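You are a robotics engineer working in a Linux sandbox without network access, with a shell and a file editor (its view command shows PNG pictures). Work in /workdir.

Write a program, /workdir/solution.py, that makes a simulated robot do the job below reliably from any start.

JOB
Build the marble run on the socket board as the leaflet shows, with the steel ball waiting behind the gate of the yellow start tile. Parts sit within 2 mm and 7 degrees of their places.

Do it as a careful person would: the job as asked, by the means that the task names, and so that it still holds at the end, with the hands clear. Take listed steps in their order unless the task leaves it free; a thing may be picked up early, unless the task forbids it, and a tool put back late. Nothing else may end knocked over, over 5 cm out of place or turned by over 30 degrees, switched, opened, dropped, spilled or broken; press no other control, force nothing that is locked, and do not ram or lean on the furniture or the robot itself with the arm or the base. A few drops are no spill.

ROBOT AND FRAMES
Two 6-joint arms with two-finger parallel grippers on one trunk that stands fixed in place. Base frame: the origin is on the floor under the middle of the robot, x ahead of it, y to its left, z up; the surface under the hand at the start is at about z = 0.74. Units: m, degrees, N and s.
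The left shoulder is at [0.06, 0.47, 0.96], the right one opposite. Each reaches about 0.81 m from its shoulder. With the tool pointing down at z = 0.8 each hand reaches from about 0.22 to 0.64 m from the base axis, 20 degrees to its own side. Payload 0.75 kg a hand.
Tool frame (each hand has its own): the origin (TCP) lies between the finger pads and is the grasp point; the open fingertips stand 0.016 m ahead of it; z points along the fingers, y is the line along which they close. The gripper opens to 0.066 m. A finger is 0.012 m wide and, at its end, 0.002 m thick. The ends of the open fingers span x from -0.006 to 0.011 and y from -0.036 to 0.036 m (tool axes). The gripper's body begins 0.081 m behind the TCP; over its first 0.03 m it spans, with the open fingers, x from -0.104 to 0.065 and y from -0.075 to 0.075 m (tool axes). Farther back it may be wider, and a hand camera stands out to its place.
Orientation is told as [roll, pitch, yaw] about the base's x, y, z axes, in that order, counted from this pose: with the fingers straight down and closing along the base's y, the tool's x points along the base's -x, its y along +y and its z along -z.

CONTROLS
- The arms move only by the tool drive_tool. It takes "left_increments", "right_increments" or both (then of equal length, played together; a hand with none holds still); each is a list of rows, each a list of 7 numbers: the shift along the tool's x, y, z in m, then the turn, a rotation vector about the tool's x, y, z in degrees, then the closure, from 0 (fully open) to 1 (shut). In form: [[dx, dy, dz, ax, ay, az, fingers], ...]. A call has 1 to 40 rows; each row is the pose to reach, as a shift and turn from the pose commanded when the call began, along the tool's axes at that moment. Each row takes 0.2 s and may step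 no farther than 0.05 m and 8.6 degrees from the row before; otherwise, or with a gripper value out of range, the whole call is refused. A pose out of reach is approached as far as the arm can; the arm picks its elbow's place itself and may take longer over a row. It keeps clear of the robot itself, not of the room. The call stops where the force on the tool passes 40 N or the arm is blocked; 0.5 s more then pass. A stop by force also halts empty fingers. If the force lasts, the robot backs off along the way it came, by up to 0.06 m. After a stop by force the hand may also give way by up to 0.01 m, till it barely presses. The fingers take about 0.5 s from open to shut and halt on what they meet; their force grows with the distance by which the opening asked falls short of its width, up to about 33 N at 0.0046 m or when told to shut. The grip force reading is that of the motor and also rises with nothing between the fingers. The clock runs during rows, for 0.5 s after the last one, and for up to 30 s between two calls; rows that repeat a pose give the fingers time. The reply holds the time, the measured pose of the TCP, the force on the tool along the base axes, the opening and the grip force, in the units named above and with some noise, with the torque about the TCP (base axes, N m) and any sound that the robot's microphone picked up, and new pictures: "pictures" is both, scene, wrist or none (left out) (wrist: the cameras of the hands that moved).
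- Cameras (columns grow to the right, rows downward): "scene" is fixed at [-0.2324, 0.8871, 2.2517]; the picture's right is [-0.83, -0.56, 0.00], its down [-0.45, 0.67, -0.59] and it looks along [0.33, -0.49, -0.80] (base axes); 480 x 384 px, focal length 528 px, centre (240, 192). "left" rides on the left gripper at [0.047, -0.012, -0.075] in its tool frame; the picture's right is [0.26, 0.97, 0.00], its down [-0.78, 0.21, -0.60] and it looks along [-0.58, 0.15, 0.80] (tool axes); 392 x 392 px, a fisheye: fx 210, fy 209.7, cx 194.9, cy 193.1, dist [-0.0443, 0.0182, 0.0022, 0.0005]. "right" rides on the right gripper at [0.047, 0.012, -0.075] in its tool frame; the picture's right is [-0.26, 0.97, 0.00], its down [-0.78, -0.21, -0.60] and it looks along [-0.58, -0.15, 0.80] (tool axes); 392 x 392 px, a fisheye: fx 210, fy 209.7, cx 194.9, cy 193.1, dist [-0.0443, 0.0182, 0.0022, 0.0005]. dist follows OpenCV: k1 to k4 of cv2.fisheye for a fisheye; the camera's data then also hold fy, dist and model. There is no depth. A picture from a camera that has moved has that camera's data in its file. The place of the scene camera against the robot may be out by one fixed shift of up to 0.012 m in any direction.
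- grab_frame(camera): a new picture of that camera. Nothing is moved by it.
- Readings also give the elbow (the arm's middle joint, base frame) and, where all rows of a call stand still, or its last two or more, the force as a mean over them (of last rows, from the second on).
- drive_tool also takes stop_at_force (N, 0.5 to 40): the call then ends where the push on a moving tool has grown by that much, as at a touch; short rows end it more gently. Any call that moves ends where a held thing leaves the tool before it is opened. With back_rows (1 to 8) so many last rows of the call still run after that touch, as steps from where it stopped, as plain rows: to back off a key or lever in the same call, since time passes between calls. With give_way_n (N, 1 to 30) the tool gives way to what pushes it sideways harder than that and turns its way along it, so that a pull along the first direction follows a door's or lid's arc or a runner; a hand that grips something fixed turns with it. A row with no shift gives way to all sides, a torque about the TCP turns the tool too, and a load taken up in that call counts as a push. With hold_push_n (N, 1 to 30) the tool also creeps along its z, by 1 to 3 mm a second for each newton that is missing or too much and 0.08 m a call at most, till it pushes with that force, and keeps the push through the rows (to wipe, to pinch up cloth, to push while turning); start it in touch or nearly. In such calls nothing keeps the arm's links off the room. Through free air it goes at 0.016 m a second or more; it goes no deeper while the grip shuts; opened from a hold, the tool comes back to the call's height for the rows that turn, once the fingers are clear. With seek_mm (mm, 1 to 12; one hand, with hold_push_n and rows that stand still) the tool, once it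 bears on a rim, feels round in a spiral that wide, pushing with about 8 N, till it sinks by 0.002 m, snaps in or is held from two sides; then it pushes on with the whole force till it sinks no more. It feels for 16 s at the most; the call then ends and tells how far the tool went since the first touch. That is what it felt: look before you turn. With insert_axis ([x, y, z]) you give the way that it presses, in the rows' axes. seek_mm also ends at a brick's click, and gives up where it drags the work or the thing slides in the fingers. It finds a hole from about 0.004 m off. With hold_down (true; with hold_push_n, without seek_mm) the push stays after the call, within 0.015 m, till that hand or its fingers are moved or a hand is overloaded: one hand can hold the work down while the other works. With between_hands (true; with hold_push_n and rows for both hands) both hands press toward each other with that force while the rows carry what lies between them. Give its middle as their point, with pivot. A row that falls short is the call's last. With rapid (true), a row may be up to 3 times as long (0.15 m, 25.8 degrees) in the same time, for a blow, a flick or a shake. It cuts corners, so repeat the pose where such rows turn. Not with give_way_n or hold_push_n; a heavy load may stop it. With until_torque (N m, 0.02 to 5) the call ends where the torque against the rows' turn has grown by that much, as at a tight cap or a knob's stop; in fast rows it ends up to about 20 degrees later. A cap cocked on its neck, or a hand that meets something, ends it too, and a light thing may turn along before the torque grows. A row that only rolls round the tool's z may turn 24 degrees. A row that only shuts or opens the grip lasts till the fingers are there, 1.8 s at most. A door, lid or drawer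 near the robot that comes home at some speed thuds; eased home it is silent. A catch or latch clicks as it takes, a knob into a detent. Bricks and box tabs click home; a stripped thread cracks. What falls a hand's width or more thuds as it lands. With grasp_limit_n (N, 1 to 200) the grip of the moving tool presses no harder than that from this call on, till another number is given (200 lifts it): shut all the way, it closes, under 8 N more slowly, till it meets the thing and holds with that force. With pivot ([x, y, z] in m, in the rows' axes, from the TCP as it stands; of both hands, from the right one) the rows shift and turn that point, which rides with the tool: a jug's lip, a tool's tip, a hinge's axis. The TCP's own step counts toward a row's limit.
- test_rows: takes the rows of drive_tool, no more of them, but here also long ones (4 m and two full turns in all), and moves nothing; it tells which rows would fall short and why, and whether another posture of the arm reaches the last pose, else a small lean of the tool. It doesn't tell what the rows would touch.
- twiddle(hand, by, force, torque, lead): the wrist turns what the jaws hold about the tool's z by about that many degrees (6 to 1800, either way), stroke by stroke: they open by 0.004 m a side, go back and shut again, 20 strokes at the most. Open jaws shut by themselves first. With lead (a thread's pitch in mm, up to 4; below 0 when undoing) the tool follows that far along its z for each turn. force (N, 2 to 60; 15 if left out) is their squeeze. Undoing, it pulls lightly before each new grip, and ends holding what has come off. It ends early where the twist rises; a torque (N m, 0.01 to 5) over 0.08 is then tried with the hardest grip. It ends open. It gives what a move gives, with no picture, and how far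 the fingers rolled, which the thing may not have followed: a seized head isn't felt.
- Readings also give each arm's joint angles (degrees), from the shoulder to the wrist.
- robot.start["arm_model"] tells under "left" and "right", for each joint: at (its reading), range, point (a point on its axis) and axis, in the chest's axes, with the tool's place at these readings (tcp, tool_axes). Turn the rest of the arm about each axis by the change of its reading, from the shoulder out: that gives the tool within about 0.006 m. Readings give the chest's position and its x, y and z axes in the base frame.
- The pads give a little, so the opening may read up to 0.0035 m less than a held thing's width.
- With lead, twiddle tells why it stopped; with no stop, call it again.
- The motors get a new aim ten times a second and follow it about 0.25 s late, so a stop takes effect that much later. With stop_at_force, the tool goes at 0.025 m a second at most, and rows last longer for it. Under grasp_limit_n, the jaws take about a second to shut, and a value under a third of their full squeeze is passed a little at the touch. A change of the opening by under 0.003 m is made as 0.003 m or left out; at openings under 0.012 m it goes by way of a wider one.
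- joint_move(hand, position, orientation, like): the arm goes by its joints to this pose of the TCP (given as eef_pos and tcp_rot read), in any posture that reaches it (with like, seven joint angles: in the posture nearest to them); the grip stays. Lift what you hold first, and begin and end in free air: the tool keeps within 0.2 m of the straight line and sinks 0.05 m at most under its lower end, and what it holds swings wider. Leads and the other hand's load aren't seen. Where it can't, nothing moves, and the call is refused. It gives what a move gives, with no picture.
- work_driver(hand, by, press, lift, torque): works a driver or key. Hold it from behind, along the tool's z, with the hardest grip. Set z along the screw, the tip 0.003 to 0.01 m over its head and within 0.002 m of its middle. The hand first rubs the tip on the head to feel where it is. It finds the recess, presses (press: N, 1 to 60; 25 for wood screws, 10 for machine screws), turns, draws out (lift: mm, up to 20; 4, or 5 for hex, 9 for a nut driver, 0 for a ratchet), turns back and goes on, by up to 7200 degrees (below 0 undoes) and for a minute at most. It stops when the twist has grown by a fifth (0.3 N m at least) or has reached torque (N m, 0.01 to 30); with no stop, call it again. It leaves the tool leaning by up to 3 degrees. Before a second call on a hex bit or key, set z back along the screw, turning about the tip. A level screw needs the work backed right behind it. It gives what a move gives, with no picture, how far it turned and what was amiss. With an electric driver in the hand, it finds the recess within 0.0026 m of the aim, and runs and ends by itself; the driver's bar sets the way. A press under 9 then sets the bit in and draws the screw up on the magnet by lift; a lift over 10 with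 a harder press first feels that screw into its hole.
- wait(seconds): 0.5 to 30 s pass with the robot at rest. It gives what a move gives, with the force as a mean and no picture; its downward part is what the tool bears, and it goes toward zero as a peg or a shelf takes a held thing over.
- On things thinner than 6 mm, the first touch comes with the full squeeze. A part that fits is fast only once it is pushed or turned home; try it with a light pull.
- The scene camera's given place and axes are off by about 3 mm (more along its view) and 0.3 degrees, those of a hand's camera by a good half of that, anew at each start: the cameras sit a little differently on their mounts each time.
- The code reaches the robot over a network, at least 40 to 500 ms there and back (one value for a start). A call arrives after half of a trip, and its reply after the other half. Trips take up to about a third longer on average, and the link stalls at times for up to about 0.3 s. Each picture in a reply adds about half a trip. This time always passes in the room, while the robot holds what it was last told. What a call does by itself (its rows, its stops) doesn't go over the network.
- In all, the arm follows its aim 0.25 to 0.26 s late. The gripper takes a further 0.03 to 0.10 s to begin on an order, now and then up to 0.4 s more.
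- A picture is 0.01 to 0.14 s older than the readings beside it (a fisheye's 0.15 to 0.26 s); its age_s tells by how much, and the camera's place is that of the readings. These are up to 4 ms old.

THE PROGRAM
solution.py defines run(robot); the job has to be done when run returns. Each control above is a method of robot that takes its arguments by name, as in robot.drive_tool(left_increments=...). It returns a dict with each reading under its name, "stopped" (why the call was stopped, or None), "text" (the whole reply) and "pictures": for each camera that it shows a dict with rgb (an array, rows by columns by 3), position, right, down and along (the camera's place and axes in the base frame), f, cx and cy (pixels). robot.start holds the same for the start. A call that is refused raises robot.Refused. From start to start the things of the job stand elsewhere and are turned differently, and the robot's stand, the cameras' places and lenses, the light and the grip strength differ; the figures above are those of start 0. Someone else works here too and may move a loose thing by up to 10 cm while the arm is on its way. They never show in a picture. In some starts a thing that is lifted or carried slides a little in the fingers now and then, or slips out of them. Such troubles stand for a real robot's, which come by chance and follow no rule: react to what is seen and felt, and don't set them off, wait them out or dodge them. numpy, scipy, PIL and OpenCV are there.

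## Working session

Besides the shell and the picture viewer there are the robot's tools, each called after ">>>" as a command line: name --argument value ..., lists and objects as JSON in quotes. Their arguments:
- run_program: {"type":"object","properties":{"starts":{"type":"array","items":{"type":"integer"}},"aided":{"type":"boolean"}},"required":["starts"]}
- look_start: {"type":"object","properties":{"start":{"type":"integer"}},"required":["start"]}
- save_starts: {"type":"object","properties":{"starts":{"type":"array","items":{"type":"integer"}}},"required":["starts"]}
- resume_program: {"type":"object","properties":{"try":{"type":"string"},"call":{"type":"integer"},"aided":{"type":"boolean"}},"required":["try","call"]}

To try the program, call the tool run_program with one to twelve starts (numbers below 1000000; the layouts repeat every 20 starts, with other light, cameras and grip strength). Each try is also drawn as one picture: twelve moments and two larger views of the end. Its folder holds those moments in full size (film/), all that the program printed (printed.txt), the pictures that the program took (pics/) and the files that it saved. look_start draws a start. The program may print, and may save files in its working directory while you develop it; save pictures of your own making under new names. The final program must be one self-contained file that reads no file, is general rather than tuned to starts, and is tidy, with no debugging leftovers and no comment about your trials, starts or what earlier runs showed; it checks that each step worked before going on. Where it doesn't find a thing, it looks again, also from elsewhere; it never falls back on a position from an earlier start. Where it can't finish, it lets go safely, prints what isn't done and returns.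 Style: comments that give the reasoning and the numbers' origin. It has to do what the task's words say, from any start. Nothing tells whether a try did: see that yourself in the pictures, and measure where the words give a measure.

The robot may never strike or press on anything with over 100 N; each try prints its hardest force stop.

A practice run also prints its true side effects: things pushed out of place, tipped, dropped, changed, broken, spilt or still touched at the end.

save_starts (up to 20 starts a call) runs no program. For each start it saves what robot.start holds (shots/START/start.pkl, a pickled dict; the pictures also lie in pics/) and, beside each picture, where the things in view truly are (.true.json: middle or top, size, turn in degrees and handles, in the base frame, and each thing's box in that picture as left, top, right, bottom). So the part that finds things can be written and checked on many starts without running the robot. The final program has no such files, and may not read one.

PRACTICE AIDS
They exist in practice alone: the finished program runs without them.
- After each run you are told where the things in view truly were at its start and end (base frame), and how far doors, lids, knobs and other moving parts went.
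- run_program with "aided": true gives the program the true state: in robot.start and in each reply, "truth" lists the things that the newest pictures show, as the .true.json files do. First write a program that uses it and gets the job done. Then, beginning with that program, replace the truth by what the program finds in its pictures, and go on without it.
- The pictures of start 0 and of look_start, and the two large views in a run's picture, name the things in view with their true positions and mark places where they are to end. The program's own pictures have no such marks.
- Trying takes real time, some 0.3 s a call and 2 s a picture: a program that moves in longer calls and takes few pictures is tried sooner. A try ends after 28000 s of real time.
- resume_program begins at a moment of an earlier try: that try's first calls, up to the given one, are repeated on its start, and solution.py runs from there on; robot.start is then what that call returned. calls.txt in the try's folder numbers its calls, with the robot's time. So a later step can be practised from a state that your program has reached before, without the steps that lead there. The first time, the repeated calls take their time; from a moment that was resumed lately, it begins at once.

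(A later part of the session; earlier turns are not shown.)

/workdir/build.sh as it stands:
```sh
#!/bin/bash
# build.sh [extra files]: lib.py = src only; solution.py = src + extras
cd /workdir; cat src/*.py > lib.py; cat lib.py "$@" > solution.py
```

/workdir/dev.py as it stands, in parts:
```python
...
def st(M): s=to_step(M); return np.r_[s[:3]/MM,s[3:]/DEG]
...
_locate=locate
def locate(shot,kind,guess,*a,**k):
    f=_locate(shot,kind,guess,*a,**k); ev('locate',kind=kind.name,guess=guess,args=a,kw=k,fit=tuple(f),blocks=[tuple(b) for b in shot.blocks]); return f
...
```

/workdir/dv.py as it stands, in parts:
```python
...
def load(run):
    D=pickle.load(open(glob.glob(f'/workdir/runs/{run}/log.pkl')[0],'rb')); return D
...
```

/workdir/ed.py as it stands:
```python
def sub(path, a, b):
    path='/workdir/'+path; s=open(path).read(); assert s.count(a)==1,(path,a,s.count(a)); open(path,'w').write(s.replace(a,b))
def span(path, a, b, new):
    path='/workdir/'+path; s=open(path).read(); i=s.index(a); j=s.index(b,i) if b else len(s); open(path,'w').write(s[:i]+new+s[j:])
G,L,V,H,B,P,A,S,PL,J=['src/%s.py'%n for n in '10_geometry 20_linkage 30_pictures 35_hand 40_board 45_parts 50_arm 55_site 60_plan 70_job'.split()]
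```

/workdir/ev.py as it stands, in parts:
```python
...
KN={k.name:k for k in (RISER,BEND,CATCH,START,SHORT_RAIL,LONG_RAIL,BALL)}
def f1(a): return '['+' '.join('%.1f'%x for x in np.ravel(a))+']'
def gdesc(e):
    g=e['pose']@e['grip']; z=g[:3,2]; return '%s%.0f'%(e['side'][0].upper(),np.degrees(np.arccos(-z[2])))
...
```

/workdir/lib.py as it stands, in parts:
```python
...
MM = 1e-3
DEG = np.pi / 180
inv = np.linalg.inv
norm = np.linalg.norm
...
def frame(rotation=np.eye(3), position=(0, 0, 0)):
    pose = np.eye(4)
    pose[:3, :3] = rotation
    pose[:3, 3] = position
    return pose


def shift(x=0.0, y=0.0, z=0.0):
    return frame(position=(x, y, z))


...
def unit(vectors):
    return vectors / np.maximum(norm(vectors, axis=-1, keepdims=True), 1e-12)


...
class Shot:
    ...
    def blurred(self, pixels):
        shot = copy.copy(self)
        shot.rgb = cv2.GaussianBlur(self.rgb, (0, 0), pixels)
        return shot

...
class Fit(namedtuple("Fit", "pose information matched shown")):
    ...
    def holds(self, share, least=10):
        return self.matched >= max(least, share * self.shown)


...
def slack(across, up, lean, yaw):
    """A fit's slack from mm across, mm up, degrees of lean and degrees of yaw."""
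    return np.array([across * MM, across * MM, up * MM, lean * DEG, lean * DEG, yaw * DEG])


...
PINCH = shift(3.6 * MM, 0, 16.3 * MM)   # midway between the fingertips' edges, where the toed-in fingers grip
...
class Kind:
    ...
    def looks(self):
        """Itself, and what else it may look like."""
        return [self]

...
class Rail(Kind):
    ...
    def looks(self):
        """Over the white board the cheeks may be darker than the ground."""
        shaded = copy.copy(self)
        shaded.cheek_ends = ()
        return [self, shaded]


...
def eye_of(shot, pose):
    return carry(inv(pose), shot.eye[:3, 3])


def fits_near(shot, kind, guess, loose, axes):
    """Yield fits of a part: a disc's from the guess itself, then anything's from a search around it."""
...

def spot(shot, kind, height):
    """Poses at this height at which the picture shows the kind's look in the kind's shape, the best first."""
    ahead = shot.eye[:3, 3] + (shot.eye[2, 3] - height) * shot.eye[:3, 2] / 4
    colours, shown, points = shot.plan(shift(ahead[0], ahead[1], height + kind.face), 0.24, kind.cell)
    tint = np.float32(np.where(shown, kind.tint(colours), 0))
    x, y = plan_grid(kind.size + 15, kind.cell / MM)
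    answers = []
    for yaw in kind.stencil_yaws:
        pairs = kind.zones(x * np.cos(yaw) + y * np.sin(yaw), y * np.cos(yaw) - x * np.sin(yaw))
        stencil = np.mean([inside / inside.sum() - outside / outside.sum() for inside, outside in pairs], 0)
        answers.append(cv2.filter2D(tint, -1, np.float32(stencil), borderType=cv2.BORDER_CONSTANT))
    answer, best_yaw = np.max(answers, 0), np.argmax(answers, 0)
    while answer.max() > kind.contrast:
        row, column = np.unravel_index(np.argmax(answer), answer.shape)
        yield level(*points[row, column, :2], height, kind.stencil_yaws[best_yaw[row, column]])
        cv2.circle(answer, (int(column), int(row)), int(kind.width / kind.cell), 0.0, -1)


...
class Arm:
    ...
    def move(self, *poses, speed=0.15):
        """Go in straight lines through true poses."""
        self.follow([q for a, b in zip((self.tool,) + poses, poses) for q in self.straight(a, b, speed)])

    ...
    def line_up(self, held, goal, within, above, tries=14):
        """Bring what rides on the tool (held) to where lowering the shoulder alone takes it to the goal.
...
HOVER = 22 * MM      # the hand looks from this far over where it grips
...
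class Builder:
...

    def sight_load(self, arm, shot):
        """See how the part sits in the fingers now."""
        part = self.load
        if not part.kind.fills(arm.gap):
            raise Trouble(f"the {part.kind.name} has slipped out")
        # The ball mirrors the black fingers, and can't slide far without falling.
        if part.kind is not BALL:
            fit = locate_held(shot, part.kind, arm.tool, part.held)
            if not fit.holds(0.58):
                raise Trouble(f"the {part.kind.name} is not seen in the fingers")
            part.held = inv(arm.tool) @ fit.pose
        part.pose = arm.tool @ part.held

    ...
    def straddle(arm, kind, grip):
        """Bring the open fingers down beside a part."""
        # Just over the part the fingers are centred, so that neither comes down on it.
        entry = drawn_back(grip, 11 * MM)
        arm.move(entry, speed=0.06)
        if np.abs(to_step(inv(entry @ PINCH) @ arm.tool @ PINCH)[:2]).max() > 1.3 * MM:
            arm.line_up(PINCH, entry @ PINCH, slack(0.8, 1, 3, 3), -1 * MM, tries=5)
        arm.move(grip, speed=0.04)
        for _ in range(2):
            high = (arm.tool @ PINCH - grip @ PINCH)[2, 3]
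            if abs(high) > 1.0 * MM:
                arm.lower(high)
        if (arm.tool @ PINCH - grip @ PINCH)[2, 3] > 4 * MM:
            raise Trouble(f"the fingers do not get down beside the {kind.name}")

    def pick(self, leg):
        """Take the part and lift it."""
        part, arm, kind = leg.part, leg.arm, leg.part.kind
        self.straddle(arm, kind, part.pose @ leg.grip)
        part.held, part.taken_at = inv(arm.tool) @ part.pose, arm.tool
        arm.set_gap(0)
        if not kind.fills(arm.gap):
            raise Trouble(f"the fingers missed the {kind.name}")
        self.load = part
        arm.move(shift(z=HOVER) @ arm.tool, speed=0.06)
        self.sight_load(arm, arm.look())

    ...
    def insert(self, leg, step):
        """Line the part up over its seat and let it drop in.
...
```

```bash
cd /workdir && export OMP_NUM_THREADS=1 OPENBLAS_NUM_THREADS=1; cat > e1.py <<'EOF'
from ed import *
sub(J,'''        arm.move(grip, speed=0.04)
        for _ in range(2):
''','''        arm.move(grip, speed=0.04)
        # A finger that meets the part well before the other shoves it, and rolls a rail over.
        if abs((inv(grip @ PINCH) @ arm.tool @ PINCH)[1, 3]) > 1.0 * MM:
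            arm.line_up(PINCH, grip @ PINCH, slack(0.55, 1, 3, 3) * (4, 1, 1, 1, 1, 1), 0, tries=4)
        for _ in range(2):
''')
sub(J,'''            if not fit.holds(0.58):
''','''            if not fit.holds(part.kind.likely - 0.1):
''')
span(P,'def locate(shot','def spot(','''def locate(shot, kind, guess, *slacks, axes=None, wary=0.0):
    """Fit a part near a guess, with each slack in turn till the fit is good; they are in its own axes, or in those given.

    One picture tells little about the distance along the line of sight, so a later fit has to match
    5 % more of the edges than an earlier one, and a further share (wary) if it has another slack.
    """
    if kind.blur:
        shot = shot.blurred(kind.blur * shot.focal[0] / norm(eye_of(shot, guess)))
    best, bar = None, -np.inf
    for (number, loose), look in itertools.product(enumerate(slacks), kind.looks()):
        for fit in fits_near(shot, look, guess, loose * kind.freedom, guess if axes is None else axes):
            score = fit.matched - (1 / 3 + number * wary) * fit.shown
            if score > bar:
                best, bar = fit, score + 0.05 * fit.shown
            if best.holds(0.88):
                return best
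    return best


def locate_held(shot, kind, tool, held, fresh):
    """Fit a part in the fingers: it lies midway between them, but may have slid or swung in their plane."""
    pinch, guess = tool @ PINCH, tool @ held
    across = pinch[:3, 1]
    forward = unit(np.cross(across, guess[:3, 2]))
    slacks = [np.array([3 * MM, 0.25 * MM, 3 * MM, 2 * DEG, 4 * DEG, 6 * DEG])]
    if isinstance(kind, Rail):
        # The flat fingers leave a rail hardly any turn about the upright, but it may roll as they shut (fresh).
        along, slacks[0][5] = forward * np.sign(forward @ guess[:3, 0]), 0.35 * DEG
        guess[:3, :3] = np.array([along, np.cross(guess[:3, 2], along), guess[:3, 2]]).T
        slacks[0][3] = (9 if fresh else 2) * DEG
        # Its distance and slope were seen better while it lay level, so those are kept if they will do.
        slacks.insert(0, np.array([0.25 * MM, 0.25 * MM, 0.25 * MM, 1 * DEG, 0.25 * DEG, 0.35 * DEG]))
    guess[:3, 3] -= across * (across @ (guess - pinch)[:3, 3])
    axes = frame(np.array([forward, across, np.cross(forward, across)]).T, pinch[:3, 3])
    return locate(shot, kind, guess, *slacks, axes=axes, wary=0.0 if fresh else 0.06)


''')
sub(J,'def sight_load(self, arm, shot):','def sight_load(self, arm, shot, fresh=False):')
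sub(J,'locate_held(shot, part.kind, arm.tool, part.held)','locate_held(shot, part.kind, arm.tool, part.held, fresh)')
sub(J,'''        arm.move(shift(z=HOVER) @ arm.tool, speed=0.06)
        self.sight_load(arm, arm.look())''','''        arm.move(shift(z=HOVER) @ arm.tool, speed=0.06)
        self.sight_load(arm, arm.look(), fresh=True)''')
EOF
python3 e1.py && ./build.sh dev.py && cat t27.py dv.py rb.py
```

```text
# held rails: yaw and offset against the fingers' plane, with a loose prior
from rb import *
for r in sys.argv[1:]:
    D=load(r); last=None
    for e in D['ev']:
        if e['what']=='locate' and 'rail' in e['kind'] and e['phase'] in('pick','insert','put_down'):
            S=D['shots'][e['shot']]; s=mk(S); kind=KN[e['kind']]; ax=e['kw']['axes']
            f=locate(s,kind,e['guess'],np.array([1*MM,0.6*MM,1*MM,1.5*DEG,1*DEG,1.5*DEG]),axes=ax)
            pin=S['tool']@PINCH; H=inv(pin)@f.pose; d=H[:3,0]*np.sign(H[0,0]); t=-H[0,3]/d[0]; at=H[:3,3]+t*d
            if e['phase']=='pick': print('\n',r[:11],e['kind'][:5],S['side'][0],'tilt%+3.0f'%np.degrees(np.arctan2(d[2],d[0])),end=': ')
            print('%+.1f°%+.1f(%d%%)'%(np.degrees(np.arcsin(d[1])),at[1]*1e3,100*f.matched/max(1,f.shown)),end=' ',flush=True)
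from lib import *
import pickle, json, glob, sys
from mont import mont
np.set_printoptions(precision=2,suppress=True,linewidth=200)
def draw(shot,items=(),S=2,mask=False,gamma=1):
    rgb=255*(np.clip(shot.rgb,0,255)/255)**gamma
    if mask: rgb=np.where(shot.free[...,None]>0,rgb,rgb*0.5+[60,0,60])
    img=np.ascontiguousarray(cv2.resize(rgb.astype(np.uint8),None,fx=S,fy=S,interpolation=cv2.INTER_CUBIC))
    for P,col in items:
        for p in shot.pixels(np.atleast_2d(P)):
            if np.all(np.isfinite(p)) and np.abs(p).max()<2000: cv2.circle(img,(int(((p[0]+.5)*S-.5)*8),int(((p[1]+.5)*S-.5)*8)),7,col,-1,cv2.LINE_AA,3)
    return img
def plan(shot,pose,reach,cell=0.15e-3,grid=0.005,gamma=1,gain=1):
    ticks=np.arange(-round(reach/cell),round(reach/cell)+1)*cell; x,y=np.meshgrid(ticks,-ticks)
    img=shot.sample(shot.pixels(carry(pose,np.dstack([x,y,0*x]))),how=cv2.INTER_CUBIC)
    img=np.ascontiguousarray((255*np.clip(img*gain/255,0,1)**gamma).astype(np.uint8)); c=len(ticks)//2
    if grid:
        n=int(reach/grid)
        for i in range(-n,n+1):
            for j in range(-n,n+1): cv2.circle(img,(c+int(round(i*grid/cell)),c+int(round(j*grid/cell))),1,(255,0,0) if i==0 or j==0 else (255,0,255),-1)
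    return img
def overlay(img,shot,pose,reach,P,col=(0,255,0)):
    d=np.atleast_2d(P)-shot.eye[:3,3]; I=inv(pose); e=carry(I,shot.eye[:3,3]); d=d@I[:3,:3].T; q=e-d*(e[2]/d[:,2:])
    c=img.shape[0]//2; cell=reach/c
    for p in q: cv2.circle(img,(int((c+p[0]/cell)*8),int((c-p[1]/cell)*8)),8,col,-1,cv2.LINE_AA,3)
    return img
def st(M): s=to_step(M); return np.r_[s[:3]/MM,s[3:]/DEG]
def truth0(i):
    return json.load(open(f'/workdir/shots/{i%20}/pics/000_scene.true.json'))['things']
def load(run):
    D=pickle.load(open(glob.glob(f'/workdir/runs/{run}/log.pkl')[0],'rb')); return D
def mk(e,D=None):
    p={**e['pic'],'rgb':cv2.imdecode(np.frombuffer(e['png'],np.uint8),1)}
    tool=e['tool'] if D is None else Linkage(e['side'],D['cal']['faults'][e['side']]).tool(e['q'])
    s=Shot(p,tool@e['mount']); mask_hand(s,tool,e['gap']); s.tool=tool; s.tag=e['tag']; s.n=e['n']; s.gap=e['gap']; s.side=e['side']; return s
from ev import *
class FakeRobot:
    def __init__(s): s.start=pickle.load(open('shots/0/start.pkl','rb')); s.Refused=Exception
def rebuild(D,R):
    b=Builder(FakeRobot()); b.calibration.linkage={s:Linkage(s,f) for s,f in R['faults'].items()}; b.calibration.place=R['place']
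    b.site=Site(b.calibration.board); b.site.board=R['board']; b.planner=Planner(b.site,b.arms)
    for x in b.site.steps: x.pose=R['built'].get(x.name)
    b.site.loose=[Part(KN[n],p) for n,p in R['loose']]
    for a in b.arms: a.mount=R['mounts'][a.side]
    return b
def states(D): return [e for e in D['ev'] if e['what']=='state']
```

```bash
cd /workdir && export OMP_NUM_THREADS=1 OPENBLAS_NUM_THREADS=1; cat > t30.py <<'EOF'
# replay held-rail fits in sequence with the present code
from rb import *
for r in sys.argv[1:]:
    D=load(r); held=None
    for e in D['ev']:
        if e['what']=='approach': leg=e
        if e['what']=='set_gap' and e['asked']==0 and e['phase']=='pick': held=inv(e['tool'])@leg['pose']; h0=held; print('\n',r[:11],e['step'][-8:],gdesc(leg)) if 'rail' in e['step'] else 0
        if e['what']=='locate' and 'rail' in e['kind'] and e['phase'] in('pick','insert','put_down'):
            S=D['shots'][e['shot']]; s=mk(S); kind=KN[e['kind']]
            f=locate_held(s,kind,S['tool'],held,e['phase']=='pick'); held=inv(S['tool'])@f.pose
            print('   #%d gap %.1f was %d/%d %s now %d/%d %s'%(e['shot'],S['gap']*1e3,*e['fit'][2:],f1(st(inv(h0)@inv(S['tool'])@e['fit'][0])),f.matched,f.shown,f1(st(inv(h0)@held))),flush=True)
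EOF
timeout 550 python3 t30.py 021_start67 020_start74 017_start63 015_start47
```

```text
 021_start67 r 2 to 3 R25
   #1 gap 11.1 was 58/90 [0.2 1.7 3.3 3.9 0.1 0.5] now 69/90 [0.2 2.1 3.5 18.4 0.9 0.3]
   #2 gap 11.1 was 44/90 [0.2 1.6 3.5 4.8 0.1 0.0] now 51/90 [0.3 1.9 3.6 18.5 1.1 0.1]

 021_start67 r 2 to 3 R25
   #14 gap 11.9 was 75/94 [0.3 0.4 1.9 1.4 0.4 -0.1] now 73/93 [0.4 0.4 1.9 3.4 0.4 -0.1]
   #15 gap 11.9 was 56/92 [0.6 0.3 2.5 4.0 1.5 0.1] now 52/93 [0.6 0.4 1.8 3.8 0.7 -0.0]
   #16 gap 11.9 was 61/91 [0.5 0.3 2.2 4.7 1.3 0.1] now 59/91 [0.4 0.3 1.9 4.6 0.8 0.1]

 021_start67 r 2 to 3 L25
   #20 gap 11.9 was 60/95 [0.9 -2.5 -0.8 -0.1 0.1 0.4] now 59/95 [1.6 -2.7 -0.5 2.1 1.5 0.8]
   #21 gap 11.9 was 65/97 [0.9 -2.6 -0.5 0.6 -0.1 0.5] now 65/96 [1.3 -2.6 -0.3 1.9 1.2 0.7]
   #22 gap 11.9 was 64/97 [0.9 -2.7 -0.7 0.5 0.0 0.4] now 66/95 [1.1 -2.7 -0.1 1.2 1.0 0.6]

 021_start67 r 2 to 3 L23
   #25 gap 11.9 was 58/95 [1.3 -0.6 -0.1 0.3 2.0 0.1] now 56/95 [-0.2 -0.4 -0.6 -0.2 0.1 -0.2]
   #26 gap 11.9 was 54/93 [1.4 -0.7 1.5 0.3 3.6 0.3] now 54/95 [-0.3 -0.4 -0.5 -0.2 0.3 -0.1]
   #27 gap 11.9 was 66/93 [0.9 -0.7 1.0 0.1 4.0 0.0] now 63/93 [-0.5 -0.3 -1.0 -0.8 0.8 -0.4]
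   #28 gap 11.9 was 55/93 [1.1 -0.7 0.8 -0.1 4.2 -0.0] now 70/95 [-0.4 -0.5 -1.0 -1.1 1.1 -0.4]
   #29 gap 11.9 was 65/91 [0.8 -0.8 2.6 -1.0 5.6 0.2] now 67/94 [-0.3 -0.4 -1.2 -1.7 1.3 -0.4]
   #30 gap 11.9 was 56/91 [0.8 -0.8 2.4 -1.8 5.6 0.3] now 71/96 [-0.4 -0.5 -1.1 -2.4 1.2 -0.2]
   #31 gap 11.9 was 50/91 [0.8 -0.7 1.9 -2.4 5.9 0.3] now 66/93 [-0.6 -0.3 -1.5 -2.6 1.5 -0.2]

 020_start74 r 2 to 3 R16
   #1 gap 12.2 was 76/88 [0.4 0.2 1.4 -1.4 0.4 -0.3] now 75/88 [0.4 0.2 1.3 -2.3 0.4 -0.3]
   #2 gap 12.2 was 64/88 [0.1 0.2 1.6 -1.5 0.1 -0.5] now 65/88 [0.1 0.2 1.6 -2.2 0.1 -0.5]
   #3 gap 12.2 was 70/88 [0.3 0.2 1.2 -1.6 0.4 -0.3] now 72/88 [0.3 0.2 1.2 -2.3 0.4 -0.3]

 020_start74 r 2 to 3 R44

 017_start63 r 3 to 4 R25
   #97 gap 12.2 was 50/60 [0.5 0.8 1.1 -0.5 -0.1 0.4] now 50/60 [0.6 0.8 1.0 -0.5 -0.1 0.4]
   #98 gap 12.2 was 35/60 [0.8 0.8 1.3 -1.0 0.2 0.3] now 37/60 [0.9 0.8 1.2 -0.9 0.2 0.1]
   #99 gap 12.2 was 49/60 [0.4 0.7 0.9 -1.4 0.2 0.3] now 48/60 [0.5 0.7 0.9 -1.3 0.2 0.3]
   #100 gap 12.2 was 46/60 [0.4 0.7 1.0 -1.8 0.3 0.3] now 45/60 [0.5 0.7 0.9 -1.8 0.2 0.2]
   #101 gap 12.2 was 46/60 [0.3 0.7 0.9 -2.5 0.3 0.5] now 46/60 [0.3 0.7 0.9 -2.5 0.3 0.5]

 017_start63 r 2 to 3 R20
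   #104 gap 12.2 was 59/88 [0.3 0.5 1.0 -0.8 0.2 -0.2] now 64/88 [0.1 0.5 1.5 -1.8 0.5 -0.3]
   #105 gap 12.2 was 76/88 [0.0 0.6 1.3 -0.7 0.1 -0.2] now 76/88 [-0.1 0.6 1.6 -1.0 0.2 -0.2]

 017_start63 r 2 to 3 L25
   #107 gap 12.2 was 64/83 [-0.1 0.0 0.2 -1.2 -0.1 -0.2] now 64/83 [-0.0 0.0 0.2 -1.1 -0.1 -0.2]
   #108 gap 12.2 was 56/82 [0.0 0.1 0.0 0.4 -0.2 -0.4] now 54/80 [0.0 0.1 0.0 0.4 -0.2 -0.4]
   #109 gap 12.2 was 52/86 [0.1 -0.1 0.7 0.8 0.7 0.2] now 50/87 [0.1 -0.2 0.7 1.0 0.6 0.3]
   #110 gap 12.2 was 51/84 [0.1 -0.0 0.8 1.3 1.1 0.0] now 51/86 [0.2 -0.1 0.9 1.7 1.0 0.2]
   #111 gap 12.2 was 59/82 [0.4 0.1 0.9 3.6 1.1 0.0] now 54/84 [0.3 0.0 0.8 2.7 1.0 0.1]

 017_start63 r 1 to 2 R20
   #114 gap 12.2 was 46/61 [-0.6 0.2 0.1 -0.7 -0.1 0.2] now 50/61 [-1.0 0.3 0.7 -0.5 0.1 0.2]
   #115 gap 12.2 was 48/61 [-0.7 0.2 0.5 -1.2 -0.5 0.1] now 49/61 [-1.1 0.4 0.9 -1.0 -0.2 0.0]

 017_start63 r 1 to 2 L10
   #117 gap 12.2 was 52/61 [0.5 0.1 0.1 -0.4 0.0 -0.2] now 51/61 [0.5 0.0 -0.0 -0.6 0.1 -0.2]
   #118 gap 12.2 was 38/61 [0.5 -0.3 0.1 0.0 0.1 0.1] now 35/61 [0.5 -0.4 -0.1 -0.0 0.1 0.4]
   #119 gap 12.2 was 41/61 [0.5 -0.2 -0.3 0.9 -0.2 -0.0] now 41/61 [0.5 -0.2 -0.4 0.9 -0.2 -0.1]

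 015_start47 r 2 to 3 R30
   #99 gap 12.2 was 59/79 [-0.3 -0.4 0.7 -0.5 0.5 0.3] now 58/79 [0.2 -0.5 0.3 -0.7 0.2 0.4]
   #100 gap 12.2 was 48/79 [-2.1 -0.2 1.7 -1.0 0.8 0.5] now 46/55 [-0.1 -0.5 0.4 -0.1 0.0 0.6]
   #101 gap 12.2 was 47/78 [-2.6 -0.0 2.2 -5.4 1.7 0.6] now 47/79 [0.2 -0.4 0.4 -0.1 0.3 0.4]
   #102 gap 12.2 was 51/79 [-2.9 -0.2 2.2 -6.8 0.6 0.5] now 53/81 [0.4 -0.4 0.4 0.9 0.2 0.0]
   #103 gap 12.2 was 49/79 [-1.5 -0.3 1.6 -9.4 0.9 0.6] now 49/79 [0.4 -0.3 0.4 0.1 -0.0 0.4]
   #104 gap 12.2 was 53/80 [-0.4 -0.7 0.8 -8.7 0.4 0.5] now 48/80 [0.4 -0.6 0.5 -0.7 0.0 0.3]

 015_start47 r 3 to 4 R0
   #107 gap 12.2 was 53/63 [0.2 0.5 -0.0 -0.2 -0.9 0.1] now 53/63 [0.2 0.5 0.2 -0.1 -0.2 0.1]
   #108 gap 12.2 was 42/62 [0.2 0.3 -0.4 -0.3 -0.3 -0.1] now 44/62 [0.1 0.4 0.0 -0.1 -0.2 -0.0]
   #109 gap 12.2 was 49/62 [0.2 0.3 -0.3 -0.3 -1.2 0.1] now 51/62 [0.1 0.4 0.1 -0.1 -0.4 -0.0]
   #110 gap 12.2 was 49/62 [0.3 0.2 -0.6 -0.4 -1.2 0.0] now 52/62 [0.1 0.4 0.1 -0.1 -0.5 -0.0]

 015_start47 r 1 to 2 R0
   #113 gap 12.2 was 50/63 [-0.5 -0.4 1.4 0.4 -1.5 0.0] now 50/63 [-0.5 -0.4 1.4 0.7 -1.5 0.0]
   #114 gap 12.2 was 56/62 [-0.5 -0.7 1.0 1.9 -1.6 0.1] now 56/62 [-0.6 -0.7 1.2 1.4 -1.4 0.1]

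 015_start47 r 1 to 2 L10
   #116 gap 12.2 was 55/61 [-0.3 -0.2 0.4 -0.4 -0.9 0.2] now 53/62 [-0.2 -0.1 0.2 0.4 -0.3 0.3]
   #117 gap 12.2 was 42/61 [-0.7 -0.3 1.2 0.3 0.4 0.1] now 42/61 [-0.3 -0.2 0.3 0.4 -0.3 0.1]
   #118 gap 12.2 was 40/61 [-0.4 -0.2 1.2 1.5 -0.5 0.1] now 38/61 [-0.2 -0.1 0.7 0.9 -0.5 0.3]
```

>>> run_program --starts '[104,108,110,111]' --aided false

```text
start 104: the program ran to its end; ended at 1135 s after 688 calls; force stops 0; side effects: none; picture: runs/022_start104/film.png
truly, at the start (base frame, m): socket board middle [0.495, 0.097, 0.748], turned -96.0 degrees; teal riser middle [0.352, 0.459, 0.75], turned -83.0 degrees; teal riser middle [0.352, 0.371, 0.75], turned -101.0 degrees; teal riser middle [0.424, 0.459, 0.75], turned -70.0 degrees; teal riser middle [0.424, 0.371, 0.75], turned -87.0 degrees; teal riser middle [0.496, 0.459, 0.75], turned -106.0 degrees; teal riser middle [0.496, 0.371, 0.75], turned -78.0 degrees; teal riser middle [0.568, 0.459, 0.75], turned -95.0 degrees; teal riser middle [0.587, 0.354, 0.751], turned 14.0 degrees; yellow start tile middle [0.352, -0.304, 0.754], turned -9.0 degrees; white bend tile middle [0.435, -0.187, 0.751], turned 81.0 degrees; white bend tile middle [0.45, -0.294, 0.751], turned 16.0 degrees; orange catch tile middle [0.341, -0.197, 0.751], turned -119.0 degrees; short track rail middle [0.503, -0.183, 0.754], turned -84.0 degrees; long track rail middle [0.554, -0.23, 0.754], turned -84.0 degrees; short track rail middle [0.513, -0.286, 0.754], turned -84.0 degrees
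truly, at the end (base frame, m): socket board middle [0.495, 0.097, 0.748], turned -96.0 degrees; teal riser middle [0.46, 0.252, 0.79], turned -96.0 degrees; teal riser middle [0.461, 0.251, 0.77], turned -157.0 degrees; teal riser middle [0.461, 0.251, 0.76], turned -157.0 degrees; teal riser middle [0.557, 0.18, 0.76], turned -36.0 degrees; teal riser middle [0.558, 0.18, 0.78], turned -96.0 degrees; teal riser middle [0.537, 0.001, 0.76], turned -155.0 degrees; teal riser middle [0.558, 0.18, 0.77], turned -96.0 degrees; teal riser middle [0.46, 0.251, 0.78], turned -36.0 degrees; yellow start tile middle [0.46, 0.252, 0.803], turned -36.0 degrees; white bend tile middle [0.537, 0.001, 0.77], turned 24.0 degrees; white bend tile middle [0.558, 0.18, 0.79], turned 84.0 degrees; orange catch tile middle [0.427, -0.047, 0.76], turned -155.0 degrees; short track rail middle [0.509, 0.216, 0.796], turned -36.0 degrees; long track rail middle [0.538, 0.093, 0.765], turned -89.0 degrees; short track rail middle [0.481, -0.023, 0.766], turned 23.0 degrees
Trouble: no long track rail was found
Trouble: no long track rail was found
Trouble: no long track rail was found
Trouble: no long track rail was found
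Not done: the rail from tower 2 to 3
clock 1135 calls 688 shots 212

start 108: the program ran to its end; ended at 1071 s after 537 calls; force stops 0; side effects: none; picture: runs/022_start108/film.png
truly, at the start (base frame, m): socket board middle [0.512, 0.072, 0.748], turned -87.0 degrees; teal riser middle [0.352, 0.459, 0.75], turned -83.0 degrees; teal riser middle [0.352, 0.371, 0.75], turned -101.0 degrees; teal riser middle [0.425, 0.489, 0.751], turned -105.0 degrees; teal riser middle [0.424, 0.371, 0.75], turned -87.0 degrees; teal riser middle [0.496, 0.459, 0.75], turned -106.0 degrees; teal riser middle [0.496, 0.371, 0.75], turned -78.0 degrees; teal riser middle [0.581, 0.478, 0.75], turned 87.0 degrees; teal riser middle [0.583, 0.339, 0.751], turned 144.0 degrees; yellow start tile middle [0.364, -0.299, 0.754], turned -15.0 degrees; white bend tile middle [0.458, -0.191, 0.751], turned 75.0 degrees; white bend tile middle [0.462, -0.299, 0.751], turned 10.0 degrees; orange catch tile middle [0.364, -0.191, 0.751], turned -125.0 degrees; short track rail middle [0.526, -0.193, 0.754], turned -90.0 degrees; long track rail middle [0.572, -0.245, 0.754], turned -90.0 degrees; short track rail middle [0.526, -0.297, 0.754], turned -90.0 degrees
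truly, at the end (base frame, m): socket board middle [0.512, 0.072, 0.748], turned -87.0 degrees; teal riser middle [0.453, 0.219, 0.77], turned -148.0 degrees; teal riser middle [0.453, 0.219, 0.78], turned 152.0 degrees; teal riser middle [0.453, 0.22, 0.76], turned -147.0 degrees; teal riser middle [0.56, 0.165, 0.77], turned -88.0 degrees; teal riser middle [0.56, 0.165, 0.78], turned 32.0 degrees; teal riser middle [0.56, 0.165, 0.76], turned 153.0 degrees; white bend tile middle [0.568, -0.015, 0.77], turned 33.0 degrees; white bend tile middle [0.56, 0.165, 0.79], turned 92.0 degrees; orange catch tile middle [0.467, -0.08, 0.76], turned -147.0 degrees; short track rail middle [0.507, 0.192, 0.796], turned -26.0 degrees; long track rail middle [0.564, 0.075, 0.781], turned -87.0 degrees; short track rail middle [0.518, -0.048, 0.766], turned 32.0 degrees; riser tray middle [0.46, 0.415, 0.744], turned -90.0 degrees; tile tray middle [0.46, -0.246, 0.746], turned -90.0 degrees; shirt basket middle [0.715, -0.505, 0.785], turned 180.0 degrees
truly, parts that move: blue release key slides from 0 (shut) to 5 (open) mm: -0 at the start, -0 to -0 on the way, -0 at the end
Trouble: the orange catch tile is no longer where it was seen
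clock 1071 calls 537 shots 150

start 110: the program ran to its end; ended at 852 s after 679 calls; force stops 0; side effects: none; picture: runs/022_start110/film.png
truly, at the start (base frame, m): socket board middle [0.52, 0.041, 0.748], turned -89.0 degrees; teal riser middle [0.352, 0.409, 0.75], turned -83.0 degrees; teal riser middle [0.352, 0.321, 0.75], turned -101.0 degrees; teal riser middle [0.424, 0.409, 0.75], turned -70.0 degrees; teal riser middle [0.423, 0.297, 0.75], turned -49.0 degrees; teal riser middle [0.496, 0.409, 0.75], turned -106.0 degrees; teal riser middle [0.498, 0.288, 0.751], turned 94.0 degrees; teal riser middle [0.568, 0.409, 0.75], turned -95.0 degrees; teal riser middle [0.568, 0.307, 0.75], turned -155.0 degrees; yellow start tile middle [0.363, -0.333, 0.754], turned -15.0 degrees; white bend tile middle [0.457, -0.225, 0.751], turned 75.0 degrees; white bend tile middle [0.461, -0.333, 0.751], turned 10.0 degrees; orange catch tile middle [0.363, -0.225, 0.751], turned -125.0 degrees; short track rail middle [0.525, -0.226, 0.754], turned -90.0 degrees; long track rail middle [0.571, -0.278, 0.754], turned -90.0 degrees; short track rail middle [0.525, -0.33, 0.754], turned -90.0 degrees
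truly, at the end (base frame, m): socket board middle [0.52, 0.041, 0.748], turned -89.0 degrees; teal riser middle [0.465, 0.19, 0.76], turned -149.0 degrees; teal riser middle [0.323, 0.012, 0.746], turned -78.0 degrees; teal riser middle [0.465, 0.19, 0.78], turned -148.0 degrees; teal riser middle [0.465, 0.19, 0.77], turned -148.0 degrees; teal riser middle [0.575, -0.048, 0.76], turned -89.0 degrees; teal riser middle [0.57, 0.132, 0.76], turned 91.0 degrees; teal riser middle [0.571, 0.132, 0.78], turned -88.0 degrees; teal riser middle [0.571, 0.132, 0.77], turned -149.0 degrees; yellow start tile middle [0.363, -0.333, 0.754], turned -15.0 degrees; white bend tile middle [0.457, -0.225, 0.751], turned 75.0 degrees; white bend tile middle [0.461, -0.333, 0.751], turned 10.0 degrees; orange catch tile middle [0.363, -0.225, 0.751], turned -125.0 degrees; short track rail middle [0.525, -0.226, 0.754], turned -90.0 degrees; long track rail middle [0.571, -0.278, 0.754], turned -90.0 degrees; short track rail middle [0.525, -0.33, 0.754], turned -90.0 degrees
Trouble: the teal riser is no longer where it was seen
Trouble: the teal riser is no longer where it was seen
Trouble: the teal riser is no longer where it was seen
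Trouble: the teal riser is no longer where it was seen
Trouble: the teal riser is no longer where it was seen
Not done: riser 4 of tower 1; the white bend tile of tower 3; the white bend tile of tower 2; the orange catch tile of tower 4; the yellow start tile of tower 1; the rail from tower 2 to 3; the rail from tower 3 to 4; the rail from tower 1 to 2; the ball behind the gate
clock 852 calls 679 shots 247

start 111: the program ran to its end; ended at 717 s after 490 calls; force stops 0; side effects: none; picture: runs/022_start111/film.png
truly, at the start (base frame, m): socket board middle [0.45, 0.004, 0.748], turned -95.0 degrees; teal riser middle [0.302, 0.359, 0.75], turned -83.0 degrees; teal riser middle [0.302, 0.271, 0.75], turned -101.0 degrees; teal riser middle [0.374, 0.359, 0.75], turned -70.0 degrees; teal riser middle [0.374, 0.271, 0.75], turned -87.0 degrees; teal riser middle [0.446, 0.359, 0.75], turned -106.0 degrees; teal riser middle [0.446, 0.271, 0.75], turned -78.0 degrees; teal riser middle [0.531, 0.373, 0.75], turned 50.0 degrees; teal riser middle [0.518, 0.271, 0.75], turned -66.0 degrees; yellow start tile middle [0.322, -0.396, 0.754], turned -12.0 degrees; white bend tile middle [0.41, -0.282, 0.751], turned 78.0 degrees; white bend tile middle [0.408, -0.393, 0.751], turned -85.0 degrees; orange catch tile middle [0.316, -0.288, 0.751], turned -122.0 degrees; short track rail middle [0.478, -0.28, 0.754], turned -87.0 degrees; long track rail middle [0.527, -0.329, 0.754], turned -87.0 degrees; short track rail middle [0.484, -0.384, 0.754], turned -87.0 degrees
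truly, at the end (base frame, m): socket board middle [0.45, 0.004, 0.748], turned -94.0 degrees; teal riser middle [0.409, 0.159, 0.78], turned 145.0 degrees; teal riser middle [0.409, 0.159, 0.77], turned -95.0 degrees; teal riser middle [0.41, 0.158, 0.76], turned 145.0 degrees; teal riser middle [0.508, 0.09, 0.77], turned 25.0 degrees; teal riser middle [0.508, 0.09, 0.76], turned -95.0 degrees; yellow start tile middle [0.409, 0.159, 0.803], turned -34.0 degrees; white bend tile middle [0.508, 0.09, 0.79], turned 85.0 degrees; white bend tile middle [0.494, -0.09, 0.77], turned 26.0 degrees; orange catch tile middle [0.386, -0.141, 0.76], turned -157.0 degrees; short track rail middle [0.44, -0.117, 0.766], turned -154.0 degrees; short track rail middle [0.46, 0.124, 0.796], turned 145.0 degrees; steel ball middle [0.401, 0.164, 0.812], turned 61.0 degrees; tile tray middle [0.414, -0.336, 0.746], turned -87.0 degrees; riser tray middle [0.41, 0.315, 0.744], turned -90.0 degrees; blue release key middle [0.394, 0.152, 0.816], slid to -0.0 (shut 0.0, open 0.005)
truly, parts that move: blue release key slides from 0 (shut) to 5 (open) mm: -0 at the start, -0 to -0 on the way, -0 at the end
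clock 717 calls 490 shots 134
```

```bash
cd /workdir && export OMP_NUM_THREADS=1 OPENBLAS_NUM_THREADS=1; python3 ev.py 022; python3 ev.py 022_start104 '2 to 3|recover' | sed 's/#[0-9]* trac [^;]*;//g; s/B [0-9/]*;//g' | cut -c1-1500 | head -30; python3 ev.py 022_start110 'riser 4|recover' | sed 's/#[0-9]* trac [^;]*;//g; s/B [0-9/]*;//g' | cut -c1-700 | head -30
```

```text
022_start104 r1/3:L25.. r1/2:L5.. r2/2:L5.... r3/2:L5.. r1/1:L0.. r2/1:L0.. r3/1:L0.. r4/1:L5.. bend/3:R30.. bend/2:R5L10.. catch/4:R0.. start/1:R5L0.. rail34:R10.. rail23:R25......X[nan nan nan nan nan nan]TTTT rail12:R10L0.. ball:R15L10 str3:+5.9+0.6 str2:+0.2 str4:+1.4 str1:+0.3 final:X[nan nan nan nan nan nan]X[nan nan nan nan nan nan]X[nan nan nan nan nan nan] recover532:X[nan nan nan nan nan nan]X[nan nan nan nan nan nan]X[nan nan nan nan nan nan] recover583:X[nan nan nan nan nan nan]X[nan nan nan nan nan nan]X[nan nan nan nan nan nan] recover634:X[nan nan nan nan nan nan]X[nan nan nan nan nan nan]X[nan nan nan nan nan nan]
022_start108 r1/3:L35.. r1/2:L10.. r2/2:L10... r3/2:L10.. r1/1:L0.. r2/1:L0.. r3/1:L0.. r4/1:L0.. bend/3:R30.. bend/2:R5L10.. catch/4:TR5.... recover267: start/1:R5L10.. rail23:R5L30.. rail34:R20.. rail12:R5L5.. ball:R15L20 str3:+0.3 str2:+0.1 str4:-1.3 str1:-0.6 final:X[-0.2 0.0 1.3 -1.8 1.1 -0.2]X[-2.1 -0.6 1.8 -1.2 1.1 0.3]
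022_start110 r1/3:L0TL0R30... recover64: r1/2:L15.. r2/2:L15.. r3/2:L15.. r1/1:L0... r2/1:L0.. r3/1:L0.. r4/1:TTTT recover522: recover573: recover624:
022_start111 r1/2:L10.. r2/2:L10... r3/2:L10.. r1/3:L0R5.. r1/1:L0.. r2/1:L0.. r3/1:L0.. r4/1:L5.. bend/2:R0L10...... bend/3:R5.. start/1:R0L0.. catch/4:R0... rail23:R15.. rail12:R0L5.. rail34:R0.. ball:R45 str2:-0.5 str3:+0.6 str1:+0.1 str4:-2.3 final:

== the rail from tower 2 to 3 t=438: #96 appr 80/104 [-0.9 0.9 0.2 2.4 0.7 0.0]; 
  LEG R25 final c7.6 n=326; #97 pick 55/80 [0.8 -0.5 0.9 2.6 -0.2 0.1]; gap 11.8 held[0.0 -0.5 1.0 2.5 0.0 0.1]
   #98 inse 42/55 [-0.2 0.1 0.1 0.5 -0.2 -0.1];    LU1; #99 inse 41/78 [-0.3 -0.1 0.4 0.7 -0.3 0.5];    LU8; #100 inse 34/53 [-0.1 0.3 -0.1 0.6 0.2 0.5];    LU2; #101 inse 40/76 [-0.2 0.2 0.1 0.6 0.2 0.7];    LU14!; #102 inse 40/54 [-0.6 0.3 0.5 2.9 0.1 0.1];    LU1; #103 inse 39/53 [-0.0 0.4 -0.0 0.5 0.1 0.1];       #104 chec 54/94 [0.6 3.0 -0.2 -15.5 -2.3 -3.3]; CHECK False [nan nan nan nan nan nan]    #105 chec 74/96 [-2.0 -0.3 -0.4 -0.6 -0.4 0.0]; CHECK True [-2.0 -0.3 -0.4 -0.6 -0.4 0.0] TROUBLE(n=532) no long track rail was found; 
== recover532 t=789:    #150 chec 20/24 [-0.2 0.5 0.0 -0.0 -0.0 -0.0]; CHECK True [-0.2 0.5 0.0 0.0 -0.0 0.0]    #151 chec 46/68 [-1.2 0.1 0.2 -0.0 -0.9 -0.2]; CHECK True [-1.2 0.1 0.2 -0.0 -0.9 -0.2]    #152 chec 61/100 [-0.4 -6.4 1.1 -17.1 3.0 4.7]; CHECK False [nan nan nan nan nan nan]    #153 chec 31/55 [-0.3 -1.2 -3.1 0.1 -0.6 0.0]; CHECK False [nan nan nan nan nan nan]    #154 chec 44/88 [2.5 -7.4 0.8 -1.9 6.7 6.6]; CHECK False [nan nan nan nan nan nan]    #155 chec 56/68 [0.1 -0.3 0.7 -0.8 -1.1 0.2]; CHECK True [0.1 -0.3 0.7 -0.8 -1.1 0.2] 
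== the rail from tower 2 to 3 t=835: TROUBLE(n=583) no long track rail was found; 
== recover583 t=901:    #171 chec 21/24 [-0.6 0.7 0.0 -0.0 -0.0 -0.0]; CHECK True [-0.6 0.7 0.0 -0.0 -0.0 -0.0]    #172 chec 49/68 [-1.3 0.1 -0.0 -0.6 -1.4 -0.1]; CHECK True [-1.3 0.1 -0.0 -0.6 -1.4 -0.1]    #173 chec 58/100 [-0.6 -6.3 1.0 -9.2 3.7 4.8]; CHECK False [nan nan nan nan nan nan]    #174 chec 36/71 [-2.3 -1.0 -1.4 0.8 -0.4 -2.1]; CHECK False [nan nan nan nan nan nan]    #175 chec 48/90 [2.7 -7.2 3.9 -6.2 8.9 6.5]; CHECK False [nan nan nan nan nan nan]    #176 chec 57/68 [0.2 -0.2 0.6 -0.6 -1.3 0.3]; CHECK True [0.2 -0.2 0.6 -0.6 -1.3 0.3] 
== the rail from tower 2 to 3 t=947: TROUBLE(n=634) no long track rail was found; 
== recover634 t=1016:    #192 chec 21/24 [0.0 -0.4 -0.0 0.0 0.0 0.0]; CHECK True [0.0 -0.4 -0.0 -0.0 -0.0 -0.0]    #193 chec 47/68 [-1.3 -0.0 0.3 -0.8 -0.9 -0.2]; CHECK True [-1.3 -0.0 0.3 -0.8 -0.9 -0.2]    #194 chec 64/100 [-0.3 -6.1 0.7 -16.4 3.3 4.4]; CHECK False [nan nan nan nan nan nan]    #195 chec 26/47 [-4.0 -8.4 1.4 2.8 4.2 -5.1]; CHECK False [nan nan nan nan nan nan]    #196 chec 46/88 [2.3 -7.9 1.0 -4.2 6.2 7.0]; CHECK False [nan nan nan nan nan nan]    #197 chec 53/68 [0.1 -0.1 1.2 -0.2 -0.8 0.4]; CHECK True [0.1 -0.1 1.2 -0.2 -0.8 0.4] 
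== the rail from tower 2 to 3 t=1062: TROUBLE(n=685) no long track rail was found;

== recover64 t=99:  
== riser 4 of tower 1 t=600: #189 appr 23/102 [-0.9 0.8 0.3 -0.2 -0.2 -6.0]; TROUBLE(n=522) the teal riser is no longer where it was seen; 
== recover522 t=645:   #191 chec 102/102 [0.3 0.1 0.1 0.1 0.3 -0.2]; CHECK True [0.3 0.1 0.1 0.1 0.3 -0.2]  #192 chec 100/102 [-0.1 0.3 0.4 -0.1 0.1 0.2]; CHECK True [-0.1 0.3 0.4 -0.1 0.1 0.2]  #193 chec 97/102 [0.0 0.5 -0.1 0.2 0.1 0.0]; CHECK True [0.0 0.5 -0.1 0.2 0.1 0.0] 
== riser 4 of tower 1 t=666: #208 appr 21/102 [-1.0 0.7 0.1 -0.2 -1.5 25.8]; TROUBLE(n=573) the teal riser is no longer where it was seen; 
== recover573 t=712:   #210 chec 102/102 [0.3 0.1 -0.0 -0.1 0.1 0.4]; CHECK True [0.3 0.1 -0.0 -0.1 0.1 0.4]  #211 chec 100/102 [-0.0 0.4 0.2 -0.0 0.1 0.6]; CHECK True [-0.0 0.4 0.2 -0.0 0.1 0.6]  #212 chec 98/102 [0.0 0.6 -0.1 0.2 -0.0 -0.8]; CHECK True [0.0 0.6 -0.1 0.2 -0.0 -0.8] 
== riser 4 of tower 1 t=733: #227 appr 26/102 [-1.5 0.9 1.3 0.3 0.0 -12.1]; TROUBLE(n=624) the teal riser is no longer where it was seen; 
== recover624 t=780:   #229 chec 102/102 [0.3 0.0 0.2 -0.1 0.2 -0.2]; CHECK True [0.3 0.0 0.2 -0.1 0.2 -0.2]  #230 chec 100/102 [-0.0 0.4 0.2 -0.1 0.0 -0.4]; CHECK True [-0.0 0.4 0.2 -0.1 0.0 -0.4]  #231 chec 98/102 [0.0 0.5 -0.1 0.4 -0.2 -0.5]; CHECK True [0.0 0.5 -0.1 0.4 -0.2 -0.5] 
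== riser 4 of tower 1 t=800: #246 appr 22/102 [-1.2 0.3 -0.0 0.1 -0.3 -3.7]; TROUBLE(n=675) the teal riser is no longer where it was seen;
```

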